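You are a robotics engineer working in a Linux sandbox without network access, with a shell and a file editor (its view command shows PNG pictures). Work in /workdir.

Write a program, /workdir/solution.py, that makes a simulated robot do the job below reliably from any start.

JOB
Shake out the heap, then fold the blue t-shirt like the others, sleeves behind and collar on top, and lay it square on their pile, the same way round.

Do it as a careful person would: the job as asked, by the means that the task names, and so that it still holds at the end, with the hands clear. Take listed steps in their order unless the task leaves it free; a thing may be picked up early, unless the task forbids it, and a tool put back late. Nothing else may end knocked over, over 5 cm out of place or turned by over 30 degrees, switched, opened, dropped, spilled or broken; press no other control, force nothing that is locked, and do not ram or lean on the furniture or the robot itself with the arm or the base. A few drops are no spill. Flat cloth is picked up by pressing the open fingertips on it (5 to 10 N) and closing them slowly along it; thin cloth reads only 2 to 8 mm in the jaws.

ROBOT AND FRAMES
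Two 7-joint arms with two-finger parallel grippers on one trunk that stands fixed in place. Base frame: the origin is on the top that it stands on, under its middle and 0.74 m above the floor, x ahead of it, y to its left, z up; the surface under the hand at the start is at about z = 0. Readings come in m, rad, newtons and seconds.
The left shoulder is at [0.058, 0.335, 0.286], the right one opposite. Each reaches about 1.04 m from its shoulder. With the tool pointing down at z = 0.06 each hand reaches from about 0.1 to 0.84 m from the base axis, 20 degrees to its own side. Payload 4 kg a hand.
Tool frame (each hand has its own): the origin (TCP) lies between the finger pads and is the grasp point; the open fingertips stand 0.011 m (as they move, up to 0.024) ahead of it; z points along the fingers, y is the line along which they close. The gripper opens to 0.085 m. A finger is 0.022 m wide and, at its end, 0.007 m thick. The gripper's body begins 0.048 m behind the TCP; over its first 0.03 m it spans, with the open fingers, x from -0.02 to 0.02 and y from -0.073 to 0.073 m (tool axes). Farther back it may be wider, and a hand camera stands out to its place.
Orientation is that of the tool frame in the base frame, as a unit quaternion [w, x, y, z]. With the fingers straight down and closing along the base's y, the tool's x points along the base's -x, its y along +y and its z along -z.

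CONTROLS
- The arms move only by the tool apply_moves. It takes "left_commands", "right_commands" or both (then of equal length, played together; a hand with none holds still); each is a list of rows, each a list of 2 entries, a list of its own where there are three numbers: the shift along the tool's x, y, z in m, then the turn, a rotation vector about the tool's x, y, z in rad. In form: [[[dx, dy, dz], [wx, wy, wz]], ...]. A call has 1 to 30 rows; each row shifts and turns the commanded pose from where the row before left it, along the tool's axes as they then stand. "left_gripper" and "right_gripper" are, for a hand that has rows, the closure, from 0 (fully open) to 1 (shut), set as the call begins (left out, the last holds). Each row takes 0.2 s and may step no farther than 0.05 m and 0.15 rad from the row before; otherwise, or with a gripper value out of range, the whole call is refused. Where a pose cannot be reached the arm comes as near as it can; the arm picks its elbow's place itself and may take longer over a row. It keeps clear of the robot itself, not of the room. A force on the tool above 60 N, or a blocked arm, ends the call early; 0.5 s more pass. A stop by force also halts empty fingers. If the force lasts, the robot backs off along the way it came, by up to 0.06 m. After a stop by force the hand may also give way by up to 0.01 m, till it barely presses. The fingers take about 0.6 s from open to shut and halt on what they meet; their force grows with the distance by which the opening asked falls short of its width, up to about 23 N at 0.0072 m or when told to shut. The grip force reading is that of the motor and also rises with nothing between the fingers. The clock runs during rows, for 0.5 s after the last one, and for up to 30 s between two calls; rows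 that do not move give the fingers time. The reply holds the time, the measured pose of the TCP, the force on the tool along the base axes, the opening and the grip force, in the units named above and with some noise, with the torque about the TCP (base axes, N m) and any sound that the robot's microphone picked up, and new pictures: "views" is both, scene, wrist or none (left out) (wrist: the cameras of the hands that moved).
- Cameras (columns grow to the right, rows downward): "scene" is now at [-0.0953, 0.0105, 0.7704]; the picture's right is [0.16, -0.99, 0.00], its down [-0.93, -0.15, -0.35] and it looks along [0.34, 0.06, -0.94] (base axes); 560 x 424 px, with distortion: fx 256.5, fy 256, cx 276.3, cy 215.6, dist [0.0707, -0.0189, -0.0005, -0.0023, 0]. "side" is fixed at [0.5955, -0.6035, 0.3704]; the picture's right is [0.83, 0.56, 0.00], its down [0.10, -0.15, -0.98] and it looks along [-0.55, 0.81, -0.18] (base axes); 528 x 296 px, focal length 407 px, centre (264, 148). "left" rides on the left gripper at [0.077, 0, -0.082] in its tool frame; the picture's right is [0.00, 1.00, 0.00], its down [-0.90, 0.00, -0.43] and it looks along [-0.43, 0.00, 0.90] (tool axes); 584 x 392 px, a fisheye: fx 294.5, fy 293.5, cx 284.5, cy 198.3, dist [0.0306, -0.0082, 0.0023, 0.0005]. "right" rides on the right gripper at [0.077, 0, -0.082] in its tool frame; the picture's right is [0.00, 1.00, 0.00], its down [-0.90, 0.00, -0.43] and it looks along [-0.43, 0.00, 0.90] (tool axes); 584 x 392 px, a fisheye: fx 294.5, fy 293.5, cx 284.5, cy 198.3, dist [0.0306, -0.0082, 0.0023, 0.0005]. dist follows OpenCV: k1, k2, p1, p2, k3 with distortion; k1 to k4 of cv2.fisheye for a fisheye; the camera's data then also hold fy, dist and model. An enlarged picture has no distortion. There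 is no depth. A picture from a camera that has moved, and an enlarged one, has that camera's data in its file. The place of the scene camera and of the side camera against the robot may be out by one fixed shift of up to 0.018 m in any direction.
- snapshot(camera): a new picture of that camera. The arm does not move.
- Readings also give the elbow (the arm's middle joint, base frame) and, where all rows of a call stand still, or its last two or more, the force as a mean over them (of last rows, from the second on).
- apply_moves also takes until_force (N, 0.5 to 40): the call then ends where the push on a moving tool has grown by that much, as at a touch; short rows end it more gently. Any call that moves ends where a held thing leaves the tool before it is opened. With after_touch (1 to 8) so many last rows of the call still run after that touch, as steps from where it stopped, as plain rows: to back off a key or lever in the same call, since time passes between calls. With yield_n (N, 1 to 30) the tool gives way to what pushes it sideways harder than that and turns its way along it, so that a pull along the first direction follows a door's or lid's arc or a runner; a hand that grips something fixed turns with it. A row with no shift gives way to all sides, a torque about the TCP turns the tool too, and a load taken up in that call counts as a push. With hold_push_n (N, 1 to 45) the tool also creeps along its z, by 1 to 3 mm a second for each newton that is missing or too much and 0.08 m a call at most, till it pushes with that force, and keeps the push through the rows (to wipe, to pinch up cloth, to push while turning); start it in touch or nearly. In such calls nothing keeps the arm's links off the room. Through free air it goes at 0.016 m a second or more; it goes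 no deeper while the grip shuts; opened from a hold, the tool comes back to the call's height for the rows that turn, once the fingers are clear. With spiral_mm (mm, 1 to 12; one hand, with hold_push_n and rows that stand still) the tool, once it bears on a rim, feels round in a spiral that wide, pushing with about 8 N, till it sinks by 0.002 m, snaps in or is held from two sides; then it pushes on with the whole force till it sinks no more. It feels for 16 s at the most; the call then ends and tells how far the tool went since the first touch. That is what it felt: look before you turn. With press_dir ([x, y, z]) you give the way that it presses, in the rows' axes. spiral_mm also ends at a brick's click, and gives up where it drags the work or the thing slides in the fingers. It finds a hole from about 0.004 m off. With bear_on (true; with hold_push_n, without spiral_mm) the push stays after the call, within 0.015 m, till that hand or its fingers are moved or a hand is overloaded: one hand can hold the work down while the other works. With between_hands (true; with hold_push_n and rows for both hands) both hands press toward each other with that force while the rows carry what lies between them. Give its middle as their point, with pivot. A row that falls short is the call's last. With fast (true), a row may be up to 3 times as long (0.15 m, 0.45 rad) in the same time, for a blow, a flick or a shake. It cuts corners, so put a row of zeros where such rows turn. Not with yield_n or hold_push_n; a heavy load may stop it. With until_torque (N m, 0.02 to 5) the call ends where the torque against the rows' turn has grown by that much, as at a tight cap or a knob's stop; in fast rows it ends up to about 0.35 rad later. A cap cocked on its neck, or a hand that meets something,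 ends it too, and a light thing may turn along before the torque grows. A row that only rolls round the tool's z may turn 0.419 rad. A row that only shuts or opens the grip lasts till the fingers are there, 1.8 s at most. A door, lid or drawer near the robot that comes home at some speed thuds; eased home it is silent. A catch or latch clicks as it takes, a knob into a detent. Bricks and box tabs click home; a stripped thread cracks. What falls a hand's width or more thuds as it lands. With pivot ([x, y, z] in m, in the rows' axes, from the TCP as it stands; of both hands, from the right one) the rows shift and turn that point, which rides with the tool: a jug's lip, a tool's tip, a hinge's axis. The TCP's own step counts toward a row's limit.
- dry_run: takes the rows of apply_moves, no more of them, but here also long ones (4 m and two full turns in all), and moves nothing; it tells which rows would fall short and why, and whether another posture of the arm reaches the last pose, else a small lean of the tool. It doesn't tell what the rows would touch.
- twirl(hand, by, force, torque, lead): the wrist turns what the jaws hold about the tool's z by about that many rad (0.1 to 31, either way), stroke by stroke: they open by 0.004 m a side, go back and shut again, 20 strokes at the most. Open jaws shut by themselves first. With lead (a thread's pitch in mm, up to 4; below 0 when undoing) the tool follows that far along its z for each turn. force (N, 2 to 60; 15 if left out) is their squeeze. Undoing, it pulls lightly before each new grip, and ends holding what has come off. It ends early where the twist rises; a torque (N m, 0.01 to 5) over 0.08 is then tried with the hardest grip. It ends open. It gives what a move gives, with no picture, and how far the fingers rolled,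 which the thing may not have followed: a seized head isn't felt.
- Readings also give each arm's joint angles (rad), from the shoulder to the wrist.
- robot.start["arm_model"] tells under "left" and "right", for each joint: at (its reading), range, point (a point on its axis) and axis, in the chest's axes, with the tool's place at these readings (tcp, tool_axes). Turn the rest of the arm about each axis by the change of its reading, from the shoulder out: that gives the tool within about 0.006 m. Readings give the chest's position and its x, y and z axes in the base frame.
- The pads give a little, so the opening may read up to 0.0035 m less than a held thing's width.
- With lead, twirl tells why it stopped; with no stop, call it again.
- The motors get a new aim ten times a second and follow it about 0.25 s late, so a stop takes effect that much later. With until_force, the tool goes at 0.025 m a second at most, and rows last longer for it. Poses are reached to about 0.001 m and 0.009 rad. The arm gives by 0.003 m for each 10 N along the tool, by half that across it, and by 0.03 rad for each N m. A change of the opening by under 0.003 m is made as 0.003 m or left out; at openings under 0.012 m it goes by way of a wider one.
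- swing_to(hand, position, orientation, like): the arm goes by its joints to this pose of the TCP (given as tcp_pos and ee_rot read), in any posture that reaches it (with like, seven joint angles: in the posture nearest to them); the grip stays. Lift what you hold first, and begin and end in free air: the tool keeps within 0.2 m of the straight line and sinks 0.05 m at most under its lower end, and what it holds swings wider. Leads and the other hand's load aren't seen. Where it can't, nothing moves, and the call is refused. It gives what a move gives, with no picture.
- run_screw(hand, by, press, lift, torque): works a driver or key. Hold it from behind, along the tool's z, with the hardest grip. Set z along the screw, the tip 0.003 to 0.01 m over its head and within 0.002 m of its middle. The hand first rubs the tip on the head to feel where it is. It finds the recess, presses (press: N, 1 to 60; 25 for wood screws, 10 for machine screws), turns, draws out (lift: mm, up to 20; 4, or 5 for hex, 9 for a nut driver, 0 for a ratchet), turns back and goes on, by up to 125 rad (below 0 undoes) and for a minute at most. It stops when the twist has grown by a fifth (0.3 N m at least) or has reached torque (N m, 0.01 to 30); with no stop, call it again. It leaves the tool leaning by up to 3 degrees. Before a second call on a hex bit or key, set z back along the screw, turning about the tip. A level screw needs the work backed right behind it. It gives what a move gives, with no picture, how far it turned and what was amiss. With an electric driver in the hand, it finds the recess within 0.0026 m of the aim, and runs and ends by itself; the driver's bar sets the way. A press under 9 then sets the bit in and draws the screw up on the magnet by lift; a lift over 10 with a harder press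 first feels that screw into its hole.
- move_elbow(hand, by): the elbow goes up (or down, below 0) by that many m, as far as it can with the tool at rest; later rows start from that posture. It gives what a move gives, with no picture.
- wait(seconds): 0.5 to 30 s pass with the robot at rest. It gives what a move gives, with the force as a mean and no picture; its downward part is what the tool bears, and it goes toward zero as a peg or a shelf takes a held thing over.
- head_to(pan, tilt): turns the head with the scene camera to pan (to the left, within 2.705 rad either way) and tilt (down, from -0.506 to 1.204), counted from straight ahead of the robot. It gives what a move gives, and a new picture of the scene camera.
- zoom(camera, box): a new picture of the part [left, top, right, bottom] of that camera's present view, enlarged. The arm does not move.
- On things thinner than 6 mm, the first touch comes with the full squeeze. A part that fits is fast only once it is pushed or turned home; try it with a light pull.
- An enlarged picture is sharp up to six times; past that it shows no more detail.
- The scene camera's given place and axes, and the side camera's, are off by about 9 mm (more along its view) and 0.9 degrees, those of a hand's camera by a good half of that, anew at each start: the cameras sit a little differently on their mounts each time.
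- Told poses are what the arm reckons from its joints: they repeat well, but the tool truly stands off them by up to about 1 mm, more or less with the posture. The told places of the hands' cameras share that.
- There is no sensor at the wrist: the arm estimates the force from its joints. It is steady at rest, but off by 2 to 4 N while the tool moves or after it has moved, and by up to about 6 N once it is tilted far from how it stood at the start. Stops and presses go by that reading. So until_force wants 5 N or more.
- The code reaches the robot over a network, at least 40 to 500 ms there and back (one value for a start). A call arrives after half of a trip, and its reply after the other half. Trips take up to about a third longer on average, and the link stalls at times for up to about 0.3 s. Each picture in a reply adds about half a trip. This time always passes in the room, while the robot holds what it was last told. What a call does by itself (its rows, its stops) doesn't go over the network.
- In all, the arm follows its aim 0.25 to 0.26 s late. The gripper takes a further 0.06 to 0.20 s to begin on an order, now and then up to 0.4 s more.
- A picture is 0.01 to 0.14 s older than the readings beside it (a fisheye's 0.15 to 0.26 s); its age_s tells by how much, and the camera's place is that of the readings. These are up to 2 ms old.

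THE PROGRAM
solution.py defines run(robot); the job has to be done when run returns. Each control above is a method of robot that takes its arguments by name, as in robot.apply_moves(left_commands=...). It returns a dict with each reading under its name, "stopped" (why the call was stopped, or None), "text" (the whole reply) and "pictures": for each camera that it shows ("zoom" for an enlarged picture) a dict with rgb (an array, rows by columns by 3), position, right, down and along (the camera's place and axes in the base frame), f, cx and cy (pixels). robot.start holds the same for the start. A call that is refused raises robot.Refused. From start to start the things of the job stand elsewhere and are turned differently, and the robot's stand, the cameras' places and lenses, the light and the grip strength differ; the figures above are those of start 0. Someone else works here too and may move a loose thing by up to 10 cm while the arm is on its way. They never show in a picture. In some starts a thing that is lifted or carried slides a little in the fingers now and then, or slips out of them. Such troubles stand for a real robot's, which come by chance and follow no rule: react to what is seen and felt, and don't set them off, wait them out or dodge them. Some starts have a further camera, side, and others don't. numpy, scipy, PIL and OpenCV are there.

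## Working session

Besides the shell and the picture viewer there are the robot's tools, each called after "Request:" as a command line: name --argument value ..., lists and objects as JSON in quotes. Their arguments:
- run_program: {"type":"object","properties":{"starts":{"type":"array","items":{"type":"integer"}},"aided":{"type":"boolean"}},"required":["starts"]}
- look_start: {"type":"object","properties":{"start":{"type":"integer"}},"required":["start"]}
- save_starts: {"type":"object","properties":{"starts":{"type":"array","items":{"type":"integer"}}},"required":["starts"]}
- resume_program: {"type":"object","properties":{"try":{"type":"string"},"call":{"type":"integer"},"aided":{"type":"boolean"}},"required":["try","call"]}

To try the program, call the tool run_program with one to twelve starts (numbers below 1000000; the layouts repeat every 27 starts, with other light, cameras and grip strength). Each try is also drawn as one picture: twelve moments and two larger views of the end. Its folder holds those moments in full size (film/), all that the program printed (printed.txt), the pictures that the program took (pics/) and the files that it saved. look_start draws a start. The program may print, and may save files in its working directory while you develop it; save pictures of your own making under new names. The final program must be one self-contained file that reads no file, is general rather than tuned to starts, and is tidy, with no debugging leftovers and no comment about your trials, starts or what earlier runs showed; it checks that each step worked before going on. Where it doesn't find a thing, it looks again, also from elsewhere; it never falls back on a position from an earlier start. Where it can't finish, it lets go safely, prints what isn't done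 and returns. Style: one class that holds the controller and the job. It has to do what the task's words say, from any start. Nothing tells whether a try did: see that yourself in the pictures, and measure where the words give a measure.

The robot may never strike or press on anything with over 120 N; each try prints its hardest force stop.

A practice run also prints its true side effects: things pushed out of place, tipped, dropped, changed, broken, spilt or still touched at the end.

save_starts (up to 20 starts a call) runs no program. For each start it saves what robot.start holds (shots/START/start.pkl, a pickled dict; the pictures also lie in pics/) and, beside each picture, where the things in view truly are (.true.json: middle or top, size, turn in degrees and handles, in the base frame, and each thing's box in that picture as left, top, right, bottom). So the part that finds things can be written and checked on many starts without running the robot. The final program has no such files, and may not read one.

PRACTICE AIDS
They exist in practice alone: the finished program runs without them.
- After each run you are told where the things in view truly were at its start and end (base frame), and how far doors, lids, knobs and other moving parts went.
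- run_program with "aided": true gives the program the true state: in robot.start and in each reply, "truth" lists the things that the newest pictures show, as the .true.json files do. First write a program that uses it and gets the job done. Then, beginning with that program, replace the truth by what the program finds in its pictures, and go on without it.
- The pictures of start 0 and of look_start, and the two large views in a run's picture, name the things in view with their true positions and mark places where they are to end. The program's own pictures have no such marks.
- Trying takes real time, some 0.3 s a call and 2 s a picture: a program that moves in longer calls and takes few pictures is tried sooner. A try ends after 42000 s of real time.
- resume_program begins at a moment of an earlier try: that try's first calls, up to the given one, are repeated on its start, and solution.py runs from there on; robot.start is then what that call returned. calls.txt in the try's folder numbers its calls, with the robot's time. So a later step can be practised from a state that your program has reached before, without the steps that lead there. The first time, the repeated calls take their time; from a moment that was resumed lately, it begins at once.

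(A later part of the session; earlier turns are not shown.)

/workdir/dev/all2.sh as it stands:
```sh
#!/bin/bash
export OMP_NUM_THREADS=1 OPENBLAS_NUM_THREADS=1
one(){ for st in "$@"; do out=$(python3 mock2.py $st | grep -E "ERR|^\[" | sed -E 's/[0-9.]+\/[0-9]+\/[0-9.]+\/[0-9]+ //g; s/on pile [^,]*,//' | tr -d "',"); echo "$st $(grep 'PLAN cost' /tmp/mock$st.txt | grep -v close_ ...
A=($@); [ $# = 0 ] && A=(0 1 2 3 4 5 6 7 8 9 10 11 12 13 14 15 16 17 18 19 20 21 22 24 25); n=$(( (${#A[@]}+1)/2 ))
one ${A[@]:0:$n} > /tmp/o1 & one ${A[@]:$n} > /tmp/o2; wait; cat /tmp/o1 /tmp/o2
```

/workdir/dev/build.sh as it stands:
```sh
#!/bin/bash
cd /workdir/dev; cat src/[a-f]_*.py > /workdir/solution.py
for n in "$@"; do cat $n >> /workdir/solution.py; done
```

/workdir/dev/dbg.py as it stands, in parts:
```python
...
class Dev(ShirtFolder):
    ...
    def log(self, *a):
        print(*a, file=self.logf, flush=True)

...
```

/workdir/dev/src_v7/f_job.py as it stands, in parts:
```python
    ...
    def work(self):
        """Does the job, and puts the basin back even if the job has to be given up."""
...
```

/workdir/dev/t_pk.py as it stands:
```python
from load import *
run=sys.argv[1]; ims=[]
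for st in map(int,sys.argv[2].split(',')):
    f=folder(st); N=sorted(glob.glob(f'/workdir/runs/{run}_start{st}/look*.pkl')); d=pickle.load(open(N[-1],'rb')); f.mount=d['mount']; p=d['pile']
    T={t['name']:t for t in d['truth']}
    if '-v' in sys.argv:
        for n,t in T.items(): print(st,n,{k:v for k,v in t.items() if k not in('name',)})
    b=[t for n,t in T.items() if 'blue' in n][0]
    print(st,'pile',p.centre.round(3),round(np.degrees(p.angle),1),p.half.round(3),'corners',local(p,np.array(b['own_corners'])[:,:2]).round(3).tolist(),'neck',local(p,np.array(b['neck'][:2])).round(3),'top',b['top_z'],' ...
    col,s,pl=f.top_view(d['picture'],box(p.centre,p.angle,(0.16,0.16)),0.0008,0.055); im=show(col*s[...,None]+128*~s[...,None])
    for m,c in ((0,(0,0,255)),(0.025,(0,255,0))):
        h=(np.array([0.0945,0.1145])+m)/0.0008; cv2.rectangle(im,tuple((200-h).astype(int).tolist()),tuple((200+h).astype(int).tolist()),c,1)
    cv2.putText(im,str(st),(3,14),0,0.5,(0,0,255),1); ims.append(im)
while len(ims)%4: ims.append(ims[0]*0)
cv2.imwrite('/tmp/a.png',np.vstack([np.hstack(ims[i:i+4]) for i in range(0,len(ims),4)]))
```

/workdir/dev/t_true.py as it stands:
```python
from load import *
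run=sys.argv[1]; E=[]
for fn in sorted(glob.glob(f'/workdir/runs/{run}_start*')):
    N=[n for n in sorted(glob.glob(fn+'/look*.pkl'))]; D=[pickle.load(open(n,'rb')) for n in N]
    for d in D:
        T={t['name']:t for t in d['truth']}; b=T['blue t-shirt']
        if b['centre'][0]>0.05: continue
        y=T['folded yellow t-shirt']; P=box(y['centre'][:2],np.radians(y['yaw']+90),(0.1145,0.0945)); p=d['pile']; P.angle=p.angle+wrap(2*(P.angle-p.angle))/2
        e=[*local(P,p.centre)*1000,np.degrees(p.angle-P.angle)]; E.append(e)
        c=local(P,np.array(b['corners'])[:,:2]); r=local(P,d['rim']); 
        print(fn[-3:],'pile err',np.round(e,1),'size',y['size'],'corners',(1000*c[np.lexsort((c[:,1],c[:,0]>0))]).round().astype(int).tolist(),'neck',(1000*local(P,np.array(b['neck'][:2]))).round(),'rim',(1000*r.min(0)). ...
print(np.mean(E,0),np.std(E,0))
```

```bash
cd /workdir/dev; export OMP_NUM_THREADS=1; cat > x2.py <<'E'


FADE = (1, 1, 0.7, 0.3, 0, 0)
FOLDS = [dict(), dict(FOLD_INSET=0.018, TOE_IN=0.3), dict(TOES=FADE, TOE_IN=0.3), dict(FOLD_INSET=0.034, TOE_IN=0.2)]
ORDER = [189, 210, 197, 199, 192, 201, 193, 194, 208, 191, 195, 198]


def trial(f, robot):
    i = ORDER.index(f.st) if f.st in ORDER else f.st; V = FOLDS[i % 4]; vars(f).update(V); f.log(V)
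    f.limit, f.force_fetch = 6800, 0
    try:
        f.work()
    finally:
        print(V, f.story); f.log(f.story)
E
python3 -c "print([(s,s%27) for s in [189, 210, 197, 199, 192, 201, 193, 194, 208, 191, 195, 198]])"; ./build.sh dbg.py x2.py; ./all2.sh; grep -h DENSE /tmp/mock*.txt | sort -k3 -n | head -30
```

```text
[(189, 0), (210, 21), (197, 8), (199, 10), (192, 3), (201, 12), (193, 4), (194, 5), (208, 19), (191, 2), (195, 6), (198, 9)]
0 bas:7 han:27 lay:24 han:6 lay:18 tuc:19 tuc:14 sta:57 bas:7  short 0 miss 0   LAID 0.50 -0.11 124 
1 bas:7 han:15 lay:15 han:10 lay:28 tuc:21 tuc:12 sta:51 bas:8  short 0 miss 0   LAID 0.32 -0.18 68 
2 bas:7 han:21 lay:23 han:6 lay:19 tuc:19 tuc:14 sta:66 bas:8  short 0 miss 0   LAID 0.50 -0.11 124 
3 bas:5 han:21 lay:19 han:10 lay:25 tuc:20 tuc:11 sta:44 bas:5  short 0 miss 0   LAID 0.40 -0.32 110 
4 bas:7 han:14 lay:22 han:6 lay:22 tuc:16 tuc:14 sta:80 bas:7  short 0 miss 0   LAID 0.52 -0.14 124 
5 bas:6 han:16 lay:18 han:10 lay:23 tuc:19 tuc:11 sta:63 bas:6  short 0 miss 0   LAID 0.43 -0.28 110 
6 bas:5 han:37 lay:31 han:11 lay:25 tuc:14 tuc:10 sta:80 bas:5  short 0 miss 0   LAID 0.45 -0.34 124 
7 bas:5 han:22 lay:17 han:10 lay:24 tuc:19 tuc:11 sta:79 bas:4  short 0 miss 0   LAID 0.40 -0.32 110 
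8 bas:7 han:15 lay:24 han:6 lay:18 tuc:16 tuc:14 sta:78 bas:8  short 0 miss 0   LAID 0.52 -0.14 124 
9 bas:5 han:16 lay:18 han:10 lay:23 tuc:19 tuc:11 sta:58 bas:5  short 0 miss 0   LAID 0.43 -0.28 110 
10 bas:6 han:15 lay:24 han:6 lay:21 tuc:16 tuc:14 sta:82 bas:7  short 0 miss 0   LAID 0.52 -0.14 124 
11 bas:6 han:17 lay:18 han:10 lay:35 tuc:24 tuc:12 sta:70 bas:7  short 0 miss 0   LAID 0.42 -0.20 110 
12 bas:6 han:14 lay:23 han:6 lay:19 tuc:15 tuc:13 sta:74 bas:8  short 0 miss 0   LAID 0.54 -0.16 124 
13 bas:6 han:21 lay:19 han:10 lay:24 tuc:20 tuc:10 sta:69 bas:6  short 0 miss 0   LAID 0.40 -0.32 110 
14 bas:6 han:15 lay:25 han:6 lay:21 tuc:17 tuc:14 sta:119 bas:7  short 0 miss 0   LAID 0.52 -0.14 124 
15 bas:6 han:17 lay:18 han:10 lay:27 tuc:27 tuc:13 sta:44 bas:6  short 0 miss 1   LAID 0.25 -0.18 68 
16 bas:5 han:17 lay:25 han:7 lay:21 tuc:16 tuc:12 sta:48 bas:6  short 0 miss 0   LAID 0.47 -0.22 124 
17 bas:5 han:15 lay:19 han:10 lay:23 tuc:20 tuc:11 sta:54 bas:5  short 0 miss 0   LAID 0.43 -0.28 110 
18 bas:5 han:16 lay:24 han:7 lay:22 tuc:16 tuc:12 sta:52 bas:5  short 0 miss 0   LAID 0.47 -0.22 124 
19 bas:9 han:16 lay:17 han:10 lay:26 tuc:15 tuc:13 sta:51 bas:10  short 0 miss 0   LAID 0.30 -0.13 54 
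20 bas:7 han:27 lay:25 han:6 lay:18 tuc:19 tuc:14 sta:46 bas:8  short 0 miss 0   LAID 0.50 -0.11 124 
21 bas:7 han:14 lay:15 han:10 lay:25 tuc:18 tuc:13 sta:124 bas:7  short 0 miss 1   LAID 0.26 -0.16 54 
22 bas:7 han:17 lay:26 han:6 lay:22 tuc:18 tuc:13 sta:52 bas:7  short 0 miss 0   LAID 0.49 -0.16 124 
24 bas:5 han:13 lay:25 han:7 lay:21 tuc:16 tuc:12 sta:73 bas:5  short 0 miss 0   LAID 0.47 -0.22 124 
25 bas:6 han:17 lay:18 han:10 lay:27 tuc:26 tuc:13 sta:81 bas:6  short 0 miss 1   LAID 0.25 -0.18 68 
  DENSE stacking_plan 0.001 13 19
  DENSE stacking_plan 0.001 5 21
  DENSE stacking_plan 0.003 12 19
  DENSE stacking_plan 0.004 10 19
  DENSE stacking_plan 0.004 12 21
  DENSE stacking_plan 0.004 13 21
  DENSE stacking_plan 0.004 15 22
  DENSE lay_out 0.005 5 10
  DENSE stacking_plan 0.005 12 21
  DENSE stacking_plan 0.005 14 21
  DENSE lay_out 0.006 5 10
  DENSE lay_out 0.006 5 10
  DENSE lay_out 0.006 8 10
  DENSE lay_out 0.006 8 10
  DENSE lay_out 0.006 8 10
  DENSE stacking_plan 0.006 10 19
  DENSE stacking_plan 0.006 12 21
  DENSE stacking_plan 0.006 12 21
  DENSE stacking_plan 0.006 13 22
  DENSE stacking_plan 0.007 5 20
  DENSE stacking_plan 0.008 10 19
  DENSE stacking_plan 0.008 10 19
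  DENSE stacking_plan 0.008 10 19
  DENSE hanging_plan 0.009 4 6
  DENSE stacking_plan 0.009 13 21
  DENSE stacking_plan 0.009 3 20
  DENSE stacking_plan 0.01 18 21
  DENSE stacking_plan 0.01 3 20
  DENSE stacking_plan 0.01 3 21
  DENSE stacking_plan 0.01 3 21
```

```bash
cd /workdir/dev; grep -h -B4 MISS /tmp/mock15.txt /tmp/mock21.txt /tmp/mock25.txt | cut -c1-220; grep -h "stacking_plan of" /tmp/mock14.txt /tmp/mock21.txt; sed -i 's/^ORDER = .*/ORDER = [210, 197, 189, 199, 192, 201, 195, 194, 193, 208, 191, 198]/' x2.py; ./build.sh dbg.py x2.py; cp -r src src_v8
```

```text
     r tip [0.2181, 0.1122, 0.2698] yaw/lean [5.79, 0.36, -0.13] F [0, 0, 7] gap 0.03 0 [0.3, 0.9, -1.5, 1.4, 0.5, 1.5, 1.0]
121 apply_moves[28] follow<follow<withdraw clock 221.2 real 0/13 
     l tip [0.33, 0.5401, 0.2299] yaw/lean [1.31, -0.08, -0.25] F [0, 0, 7] gap 0.03 0 [0.9, -0.1, 1.3, 2.1, 0.4, 0.9, 2.1]
     r tip [0.33, -0.54, 0.23] yaw/lean [4.58, 0.18, 0.09] F [0, 0, 7] gap 0.03 0 [-1.4, 0.7, -1.5, 1.8, 0.8, 1.6, 1.2]
  MISS 0.000 drift 0.41 {'left': [0.5, -0.0, 0.9, 2.1, 0.3, 0.9, 2.2], 'right': [-1.4, 0.8, -1.6, 1.8, 0.8, 1.6, 1.1]}
--
     r tip [0.2308, 0.104, 0.2698] yaw/lean [5.77, 0.34, -0.14] F [0, 0, 7] gap 0.03 0 [0.3, 0.8, -1.3, 1.4, 0.4, 1.4, 1.1]
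121 apply_moves[30] follow<follow<withdraw clock 224.6 real 0/12 
     l tip [0.3301, 0.5401, 0.23] yaw/lean [1.12, -0.04, -0.15] F [0, 0, 7] gap 0.03 0 [0.5, 0.1, 1.1, 2.0, 0.0, 1.0, 2.6]
     r tip [0.3299, -0.54, 0.23] yaw/lean [4.39, 0.2, 0.11] F [0, 0, 7] gap 0.03 0 [-1.2, 0.4, -1.1, 1.8, 0.5, 1.4, 1.3]
  MISS 0.000 drift 0.36 {'left': [0.2, 0.1, 0.8, 2.0, 0.1, 1.0, 2.6], 'right': [-1.4, 0.6, -1.4, 1.8, 0.7, 1.5, 1.0]}
--
     r tip [0.2668, 0.1078, 0.2699] yaw/lean [5.79, 0.34, -0.15] F [0, 0, 7] gap 0.03 0 [0.5, 0.6, -0.7, 1.3, -0.0, 1.4, 1.6]
120 apply_moves[27] follow<follow<withdraw clock 219.2 real 0/13 
     l tip [0.33, 0.54, 0.23] yaw/lean [1.24, 0.03, -0.2] F [0, 0, 7] gap 0.03 0 [0.7, 0.2, 1.4, 2.0, -0.1, 1.0, 2.6]
     r tip [0.33, -0.5399, 0.23] yaw/lean [4.61, 0.05, 0.11] F [0, 0, 7] gap 0.03 0 [-0.5, 0.1, 0.0, 1.9, 0.1, 1.1, 2.0]
  MISS 0.000 drift 0.49 {'left': [0.4, 0.1, 1.0, 2.0, 0.1, 1.0, 2.4], 'right': [-0.5, 0.1, 0.1, 1.9, 0.1, 1.1, 2.0]}
  PLAN cost 119 strain 33.0 handicap 0 stacking_plan of 6 4.4s clear {'lpos': '4@12', 'ltoe': '27@13', 'rpos': '5@12', 'rlean': '8@12', 'rtoe': '32@13', 'arms': '4@13', 'smooth': 25}
  PLAN cost 124 strain 30.4 handicap 0 stacking_plan of 6 4.1s clear {'llean': '4@6', 'ltoe': '9@11', 'rpos': '7@10', 'rlean': '9@10', 'rtoe': '48@12', 'arms': '5@12', 'smooth': 25}
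```

Request:
run_program --starts '[210,197,189,199,192,201,195,194,193,208,191,198]' --aided true

```text
start 210: the program ran to its end; ended at 431 s after 168 calls; force stops 0; side effects: none; picture: runs/020_start210/film.png
truly, at the start (base frame, m): blue t-shirt middle [0.242, 0.037, 0.033], its own corners (two of the hem, then the upper outer ends) [[0.192, 0.091, 0.002], [0.241, 0.049, 0.002], [0.203, -0.06, 0.001], [0.258, 0.133, 0.001]], the middle of its top edge [0.294, -0.038, 0.002], 20% lying open; washing basin middle [0.57, -0.024, 0.043], turned -48.0 degrees
truly, at the end (base frame, m): blue t-shirt middle [-0.102, 0.445, 0.056], its own corners (two of the hem, then the upper outer ends) [[-0.132, 0.559, 0.046], [-0.032, 0.505, 0.048], [-0.041, 0.482, 0.048], [-0.098, 0.487, 0.052]], the middle of its top edge [-0.05, 0.548, 0.043], 29% lying open
{} ['basin', '0.19/99/0.00/99', 'ends', '0.68/15/1.36/3', 'hem', '1.00/2/1.00/2', 'tuck', '0.76/2/1.00/7', 'tuck', '0.53/2/1.02/6', '[0.438 0.174]', 'stack', 'on pile True [-0.116 -0.111] [0.11  0.105] look 6', 'basin', 'basin']
real 7951 clock 430.6

start 197: the program ran to its end; ended at 388 s after 165 calls; force stops 0; side effects: none; picture: runs/020_start197/film.png
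truly, at the start (base frame, m): blue t-shirt middle [0.224, 0.033, 0.033], its own corners (two of the hem, then the upper outer ends) [[0.275, -0.02, 0.002], [0.226, 0.021, 0.002], [0.263, 0.131, 0.001], [0.209, -0.063, 0.001]], the middle of its top edge [0.173, 0.109, 0.002], 20% lying open; washing basin middle [0.572, -0.043, 0.043], turned -55.0 degrees
truly, at the end (base frame, m): blue t-shirt middle [-0.148, 0.454, 0.055], its own corners (two of the hem, then the upper outer ends) [[-0.144, 0.578, 0.048], [-0.044, 0.506, 0.047], [-0.099, 0.48, 0.046], [-0.126, 0.486, 0.046]], the middle of its top edge [-0.085, 0.542, 0.043], 28% lying open
{'FOLD_INSET': 0.018, 'TOE_IN': 0.3} ['basin', '0.19/24/0.33/99', 'ends', '0.66/16/1.36/3', 'hem', '0.99/2/0.99/2', 'tuck', '0.78/1/1.03/7', 'tuck', '0.56/2/1.07/5', '[0.447 0.18 ]', 'stack', 'on pile True [-0.115 -0.097] [0.105 0.113] look 6', 'basin', 'basin']
real 6815 clock 387.8

start 189: the program ran to its end; ended at 386 s after 170 calls; force stops 0; side effects: none; picture: runs/020_start189/film.png
truly, at the start (base frame, m): blue t-shirt middle [0.154, 0.104, 0.033], its own corners (two of the hem, then the upper outer ends) [[0.204, 0.051, 0.002], [0.155, 0.092, 0.002], [0.193, 0.202, 0.001], [0.138, 0.008, 0.001]], the middle of its top edge [0.102, 0.179, 0.002], 20% lying open; washing basin middle [0.519, 0.055, 0.043], turned -48.0 degrees
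truly, at the end (base frame, m): blue t-shirt middle [-0.168, 0.419, 0.055], its own corners (two of the hem, then the upper outer ends) [[-0.093, 0.479, 0.047], [-0.066, 0.394, 0.048], [-0.097, 0.441, 0.045], [-0.135, 0.429, 0.05]], the middle of its top edge [-0.059, 0.449, 0.043], 30% lying open
{'TOES': (1, 1, 0.7, 0.3, 0, 0), 'TOE_IN': 0.3} ['basin', '0.19/28/0.48/99', 'ends', '0.67/13/0.84/3', 'hem', '1.01/2/1.01/2', 'tuck', '0.79/1/1.04/11', 'tuck', '0.55/1/1.05/6', '[0.447 0.174]', 'stack', 'on pile True [-0.115 -0.117] [0.11  0.104] look 6', 'basin', 'basin']
real 7440 clock 385.5

start 199: the program ran to its end; ended at 381 s after 168 calls; force stops 0; side effects: none; picture: runs/020_start199/film.png
truly, at the start (base frame, m): blue t-shirt middle [0.224, 0.033, 0.033], its own corners (two of the hem, then the upper outer ends) [[0.275, -0.02, 0.002], [0.226, 0.021, 0.002], [0.263, 0.131, 0.001], [0.209, -0.063, 0.001]], the middle of its top edge [0.173, 0.109, 0.002], 20% lying open; washing basin middle [0.571, -0.05, 0.043], turned -32.0 degrees
truly, at the end (base frame, m): blue t-shirt middle [-0.134, 0.432, 0.056], its own corners (two of the hem, then the upper outer ends) [[-0.093, 0.522, 0.06], [-0.048, 0.471, 0.06], [-0.097, 0.451, 0.047], [-0.12, 0.475, 0.049]], the middle of its top edge [-0.049, 0.498, 0.043], 27% lying open
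{'FOLD_INSET': 0.034, 'TOE_IN': 0.2} ['basin', '0.19/28/0.48/99', 'ends', '0.65/16/1.35/3', 'hem', '0.99/2/0.99/2', 'tuck', '0.77/2/1.01/7', 'tuck', '0.56/3/1.06/5', '[0.441 0.18 ]', 'stack', 'on pile True [-0.112 -0.102] [0.11  0.097] look 6', 'basin', 'basin']
real 7102 clock 380.5

start 192: the program ran to its end; ended at 404 s after 167 calls; force stops 0; side effects: none; picture: runs/020_start192/film.png
truly, at the start (base frame, m): blue t-shirt middle [0.207, -0.14, 0.033], its own corners (two of the hem, then the upper outer ends) [[0.156, -0.086, 0.002], [0.205, -0.127, 0.002], [0.168, -0.237, 0.001], [0.222, -0.043, 0.001]], the middle of its top edge [0.258, -0.215, 0.002], 20% lying open; washing basin middle [0.529, -0.187, 0.043], turned -36.0 degrees
truly, at the end (base frame, m): blue t-shirt middle [-0.17, 0.225, 0.058], its own corners (two of the hem, then the upper outer ends) [[-0.157, 0.331, 0.059], [-0.106, 0.282, 0.056], [-0.152, 0.243, 0.057], [-0.167, 0.247, 0.053]], the middle of its top edge [-0.107, 0.318, 0.044], 28% lying open
{} ['basin', '0.19/99/0.00/99', 'ends', '0.66/14/0.84/3', 'hem', '0.98/2/0.98/2', 'tuck', '0.78/2/1.02/11', 'tuck', '0.56/3/1.08/6', '[0.441 0.18 ]', 'stack', 'on pile True [-0.115 -0.105] [0.108 0.092] look 6', 'basin', 'basin']
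real 7334 clock 403.6

start 201: the program ran to its end; ended at 436 s after 191 calls; force stops 0; side effects: none; picture: runs/020_start201/film.png
truly, at the start (base frame, m): blue t-shirt middle [0.242, 0.037, 0.033], its own corners (two of the hem, then the upper outer ends) [[0.192, 0.091, 0.002], [0.241, 0.049, 0.002], [0.203, -0.06, 0.001], [0.258, 0.133, 0.001]], the middle of its top edge [0.294, -0.038, 0.002], 20% lying open; washing basin middle [0.57, -0.011, 0.043], turned -52.0 degrees
truly, at the end (base frame, m): blue t-shirt middle [-0.101, 0.437, 0.057], its own corners (two of the hem, then the upper outer ends) [[-0.07, 0.546, 0.055], [0.0, 0.445, 0.045], [-0.033, 0.444, 0.048], [-0.087, 0.482, 0.047]], the middle of its top edge [-0.022, 0.518, 0.043], 28% lying open
{'FOLD_INSET': 0.018, 'TOE_IN': 0.3} ['basin', '0.19/99/0.00/99', 'ends', '0.69/99/0.00/3', 'shoulders', '0.69/99/0.00/3', 'hem', '1.01/2/1.01/2', 'tuck', '0.78/1/1.02/7', 'tuck', '0.55/2/1.05/5', '[0.444 0.174]', 'stack', 'on pile True [-0.111 -0.1  ] [0.115 0.111] look 7', 'basin', 'basin']
real 8859 clock 435.8

start 195: the program ran to its end; ended at 429 s after 163 calls; force stops 0; side effects: none; picture: runs/020_start195/film.png
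truly, at the start (base frame, m): blue t-shirt middle [0.154, -0.179, 0.033], its own corners (two of the hem, then the upper outer ends) [[0.204, -0.232, 0.002], [0.155, -0.191, 0.002], [0.193, -0.081, 0.001], [0.138, -0.275, 0.001]], the middle of its top edge [0.102, -0.104, 0.002], 20% lying open; washing basin middle [0.512, -0.25, 0.043], turned -35.0 degrees
truly, at the end (base frame, m): blue t-shirt middle [-0.253, 0.141, 0.056], its own corners (two of the hem, then the upper outer ends) [[-0.204, 0.244, 0.05], [-0.167, 0.14, 0.05], [-0.209, 0.157, 0.056], [-0.233, 0.188, 0.046]], the middle of its top edge [-0.156, 0.209, 0.043], 27% lying open; washing basin middle [0.516, -0.252, 0.043], turned -34.0 degrees
{'TOES': (1, 1, 0.7, 0.3, 0, 0), 'TOE_IN': 0.3} ['basin', '0.19/99/0.00/99', 'ends', '0.65/16/1.35/3', 'hem', '0.99/2/0.99/2', 'tuck', '0.77/2/1.01/7', 'tuck', '0.55/2/1.04/5', '[0.444 0.174]', 'stack', 'on pile True [-0.13  -0.118] [0.108 0.075] look 6', 'basin', 'basin']
real 8459 clock 428.8

start 194: the program ran to its end; ended at 468 s after 167 calls; force stops 0; side effects: none; picture: runs/020_start194/film.png
truly, at the start (base frame, m): blue t-shirt middle [0.224, -0.108, 0.033], its own corners (two of the hem, then the upper outer ends) [[0.275, -0.161, 0.002], [0.226, -0.12, 0.002], [0.263, -0.01, 0.001], [0.209, -0.204, 0.001]], the middle of its top edge [0.173, -0.033, 0.002], 20% lying open; washing basin middle [0.6, -0.167, 0.043], turned -49.0 degrees
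truly, at the end (base frame, m): blue t-shirt middle [-0.172, 0.223, 0.058], its own corners (two of the hem, then the upper outer ends) [[-0.102, 0.305, 0.053], [-0.101, 0.236, 0.055], [-0.132, 0.229, 0.053], [-0.149, 0.248, 0.047]], the middle of its top edge [-0.066, 0.27, 0.043], 27% lying open
{'FOLD_INSET': 0.034, 'TOE_IN': 0.2} ['basin', '0.19/24/0.33/99', 'ends', '0.66/16/1.36/3', 'hem', '0.99/2/0.99/2', 'tuck', '0.78/2/1.02/7', 'tuck', '0.55/2/1.06/6', '[0.441 0.18 ]', 'stack', 'on pile True [-0.118 -0.101] [0.111 0.089] look 6', 'basin', 'basin']
real 9094 clock 467.2

start 193: the program ran to its end; ended at 455 s after 169 calls; force stops 0; side effects: none; picture: runs/020_start193/film.png
truly, at the start (base frame, m): blue t-shirt middle [0.242, 0.037, 0.033], its own corners (two of the hem, then the upper outer ends) [[0.192, 0.091, 0.002], [0.241, 0.049, 0.002], [0.203, -0.06, 0.001], [0.258, 0.133, 0.001]], the middle of its top edge [0.294, -0.038, 0.002], 20% lying open; washing basin middle [0.563, -0.027, 0.043], turned -42.0 degrees
truly, at the end (base frame, m): blue t-shirt middle [-0.108, 0.444, 0.058], its own corners (two of the hem, then the upper outer ends) [[-0.029, 0.54, 0.05], [-0.011, 0.441, 0.053], [-0.061, 0.454, 0.046], [-0.088, 0.469, 0.047]], the middle of its top edge [0.0, 0.468, 0.043], 28% lying open
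{} ['basin', '0.19/99/0.00/99', 'ends', '0.68/15/1.38/3', 'hem', '0.99/1/0.99/1', 'tuck', '0.77/2/1.02/7', 'tuck', '0.54/2/1.03/6', '[0.441 0.174]', 'stack', 'on pile True [-0.107 -0.107] [0.111 0.101] look 6', 'basin', 'basin']
real 8841 clock 454.1

start 208: the simulator could not run this start; take another

start 191: the program ran to its end; ended at 385 s after 168 calls; force stops 0; side effects: none; picture: runs/020_start191/film.png
truly, at the start (base frame, m): blue t-shirt middle [0.172, 0.108, 0.033], its own corners (two of the hem, then the upper outer ends) [[0.121, 0.162, 0.002], [0.17, 0.12, 0.002], [0.133, 0.01, 0.001], [0.187, 0.204, 0.001]], the middle of its top edge [0.223, 0.033, 0.002], 20% lying open; washing basin middle [0.518, 0.023, 0.043], turned -52.0 degrees
truly, at the end (base frame, m): blue t-shirt middle [-0.118, 0.434, 0.057], its own corners (two of the hem, then the upper outer ends) [[-0.071, 0.525, 0.048], [-0.046, 0.471, 0.056], [-0.083, 0.449, 0.048], [-0.104, 0.456, 0.047]], the middle of its top edge [-0.031, 0.501, 0.043], 28% lying open
{'TOES': (1, 1, 0.7, 0.3, 0, 0), 'TOE_IN': 0.3} ['basin', '0.19/99/0.00/99', 'ends', '0.66/15/1.67/3', 'hem', '0.98/2/0.98/3', 'tuck', '0.77/2/1.01/8', 'tuck', '0.54/2/1.04/6', '[0.438 0.174]', 'stack', 'on pile True [-0.113 -0.101] [0.107 0.101] look 6', 'basin', 'basin']
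real 7385 clock 384.4

start 198: the program ran to its end; ended at 458 s after 167 calls; force stops 0; side effects: none; picture: runs/020_start198/film.png
truly, at the start (base frame, m): blue t-shirt middle [0.224, -0.108, 0.033], its own corners (two of the hem, then the upper outer ends) [[0.275, -0.161, 0.002], [0.226, -0.12, 0.002], [0.263, -0.01, 0.001], [0.209, -0.204, 0.001]], the middle of its top edge [0.173, -0.033, 0.002], 20% lying open; washing basin middle [0.58, -0.195, 0.043], turned -54.0 degrees
truly, at the end (base frame, m): blue t-shirt middle [-0.129, 0.156, 0.057], its own corners (two of the hem, then the upper outer ends) [[-0.147, 0.255, 0.059], [-0.078, 0.248, 0.054], [-0.121, 0.195, 0.065], [-0.111, 0.194, 0.046]], the middle of its top edge [-0.106, 0.265, 0.043], 28% lying open
{'FOLD_INSET': 0.034, 'TOE_IN': 0.2} ['basin', '0.19/99/0.00/99', 'ends', '0.66/14/0.84/3', 'hem', '1.01/2/1.01/3', 'tuck', '0.79/1/1.03/7', 'tuck', '0.56/2/1.07/5', '[0.441 0.18 ]', 'stack', 'on pile True [-0.119 -0.094] [0.11  0.097] look 6', 'basin', 'basin']
real 9138 clock 457.1
```

```bash
cd /workdir/dev; export OMP_NUM_THREADS=1; ls ../runs | grep 020; tail -5 ../runs/020_start208/log.txt | cut -c1-250; python3 t_pk.py 020 210,197,189,199,192,201,195,194,193,191,198; python3 t_true.py 020
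```

```text
020_start189
020_start191
020_start192
020_start193
020_start194
020_start195
020_start197
020_start198
020_start199
020_start201
020_start208
020_start210
     T ([[0.443, 0.223, 0.249], [0.401, -0.056, 0.208], [0.413, -0.125, 0.459], [0.425, 0.212, 0.446]], [0.423, 0.046, 0.325], 0.17, 0.49)
59 apply_moves[8] hang_up<shake_roughly<shake_by_ends clock 165.8 real 268/2082 STOP stopped in row 6 (right hand): the force on the tool changed by as much as was asked; the commanded pose now lies on the row's line, as far along as the tool got
     l tip [0.419, 0.2568, 0.4664] yaw/lean [4.92, -0.29, 0.21] F [0.9, -3.7, -2.3] gap 0.0048 36.7 [1.2, -0.2, 0.9, 1.5, 0.1, 1.5, -2.1]
     r tip [0.4189, -0.1692, 0.4642] yaw/lean [1.72, -0.19, -0.28] F [2.0, 5.1, -1.3] gap 0.0044 36.6 [0.6, -0.0, 0.3, 1.4, -0.2, 1.5, -1.6]
     T ([[0.403, 0.221, 0.248], [0.4, -0.053, 0.228], [0.413, -0.164, 0.457], [0.415, 0.247, 0.444]], [0.419, 0.048, 0.354], 0.14, 0.489)
210 pile [-0.098  0.457] 66.5 [0.11  0.087] corners [[0.08, 0.072], [0.07, -0.042], [0.046, -0.042], [0.028, 0.012]] neck [ 0.103 -0.008] top 0.082 open 0.29
197 pile [-0.141  0.462] 56.0 [0.11  0.088] corners [[0.095, 0.067], [0.091, -0.056], [0.039, -0.025], [0.028, 0.001]] neck [ 0.098 -0.002] top 0.077 open 0.28
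189 pile [-0.159  0.425] 15.0 [0.11  0.088] corners [[0.077, 0.035], [0.082, -0.054], [0.064, -0.0], [0.024, -0.002]] neck [ 0.103 -0.002] top 0.074 open 0.3
199 pile [-0.128  0.438] 43.5 [0.108 0.088] corners [[0.083, 0.037], [0.08, -0.031], [0.031, -0.012], [0.031, 0.021]] neck [ 0.098 -0.011] top 0.083 open 0.27
192 pile [-0.164  0.238] 59.5 [0.109 0.087] corners [[0.084, 0.041], [0.067, -0.027], [0.01, -0.008], [0.006, 0.007]] neck [ 0.098 -0.008] top 0.083 open 0.28
201 pile [-0.096  0.442] 43.0 [0.108 0.086] corners [[0.09, 0.059], [0.072, -0.063], [0.047, -0.041], [0.034, 0.024]] neck [0.106 0.006] top 0.078 open 0.28
195 pile [-0.237  0.159] 42.0 [0.11  0.088] corners [[0.081, 0.041], [0.039, -0.061], [0.019, -0.02], [0.022, 0.019]] neck [ 0.093 -0.017] top 0.081 open 0.27
194 pile [-0.158  0.235] 29.0 [0.11  0.088] corners [[0.083, 0.034], [0.051, -0.026], [0.02, -0.018], [0.014, 0.007]] neck [ 0.098 -0.014] top 0.083 open 0.27
193 pile [-0.099  0.446] 15.5 [0.109 0.087] corners [[0.093, 0.072], [0.084, -0.028], [0.039, -0.002], [0.017, 0.019]] neck [ 0.102 -0.005] top 0.084 open 0.28
191 pile [-0.11   0.442] 39.5 [0.11  0.088] corners [[0.083, 0.039], [0.068, -0.018], [0.025, -0.012], [0.014, 0.007]] neck [ 0.098 -0.005] top 0.082 open 0.28
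198 pile [-0.126  0.168] 81.0 [0.11  0.087] corners [[0.082, 0.034], [0.086, -0.035], [0.027, -0.001], [0.028, -0.011]] neck [ 0.099 -0.005] top 0.082 open 0.28
189 pile err [-1.5 -2.9  0. ] size [0.189, 0.229, 0.021] corners [[-107, -91], [-108, 82], [86, -110], [86, 91]] neck [101.  -5.] rim [-116. -120.] [108. 101.] top 0.074
191 pile err [-4.1 -1.7 -0.5] size [0.189, 0.229, 0.021] corners [[-114, -91], [-106, 87], [93, -93], [87, 90]] neck [94. -7.] rim [-117. -103.] [102.  98.] top 0.082
192 pile err [-0.8 -3.  -0.5] size [0.189, 0.229, 0.021] corners [[-111, -93], [-104, 89], [84, -108], [92, 84]] neck [ 97. -12.] rim [-116. -109.] [107.  89.] top 0.083
193 pile err [ 1.8 -3.7 -0.5] size [0.189, 0.229, 0.021] corners [[-104, -90], [-96, 80], [95, -107], [75, 105]] neck [103. -10.] rim [-105. -111.] [113.  97.] top 0.084
194 pile err [ 3.3 -2.3  0. ] size [0.189, 0.229, 0.021] corners [[-115, -88], [-99, 85], [93, -103], [102, 72]] neck [101. -16.] rim [-114. -103.] [114.  87.] top 0.083
195 pile err [  1.5 -18.5   1. ] size [0.189, 0.229, 0.021] corners [[-130, -98], [-104, 71], [85, -111], [93, 64]] neck [ 95. -34.] rim [-127. -136.] [110.  55.] top 0.081
197 pile err [-5.4 -1.  -0. ] size [0.189, 0.229, 0.021] corners [[-108, -91], [-113, 80], [90, -92], [77, 106]] neck [92. -3.] rim [-120.  -98.] [100. 112.] top 0.077
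198 pile err [-2.   0.6  1. ] size [0.189, 0.229, 0.021] corners [[-105, -91], [-105, 88], [95, -89], [83, 94]] neck [97. -2.] rim [-121.  -92.] [109.  98.] top 0.082
199 pile err [-3.2 -4.8 -0.5] size [0.189, 0.229, 0.021] corners [[-112, -92], [-105, 87], [92, -102], [87, 89]] neck [ 95. -17.] rim [-115. -108.] [107.  92.] top 0.083
201 pile err [-4.9 -1.3 -1. ] size [0.189, 0.229, 0.021] corners [[-110, -80], [-100, 92], [82, -103], [83, 103]] neck [101.   2.] rim [-115. -103.] [111. 108.] top 0.078
210 pile err [-5.6 -2.2 -0.5] size [0.189, 0.229, 0.021] corners [[-117, -83], [-108, 85], [77, -113], [88, 82]] neck [ 97. -11.] rim [-122. -113.] [104. 102.] top 0.082
[-1.90175776 -3.70645747 -0.13636364] [2.94393915 4.86934133 0.60643928]
```

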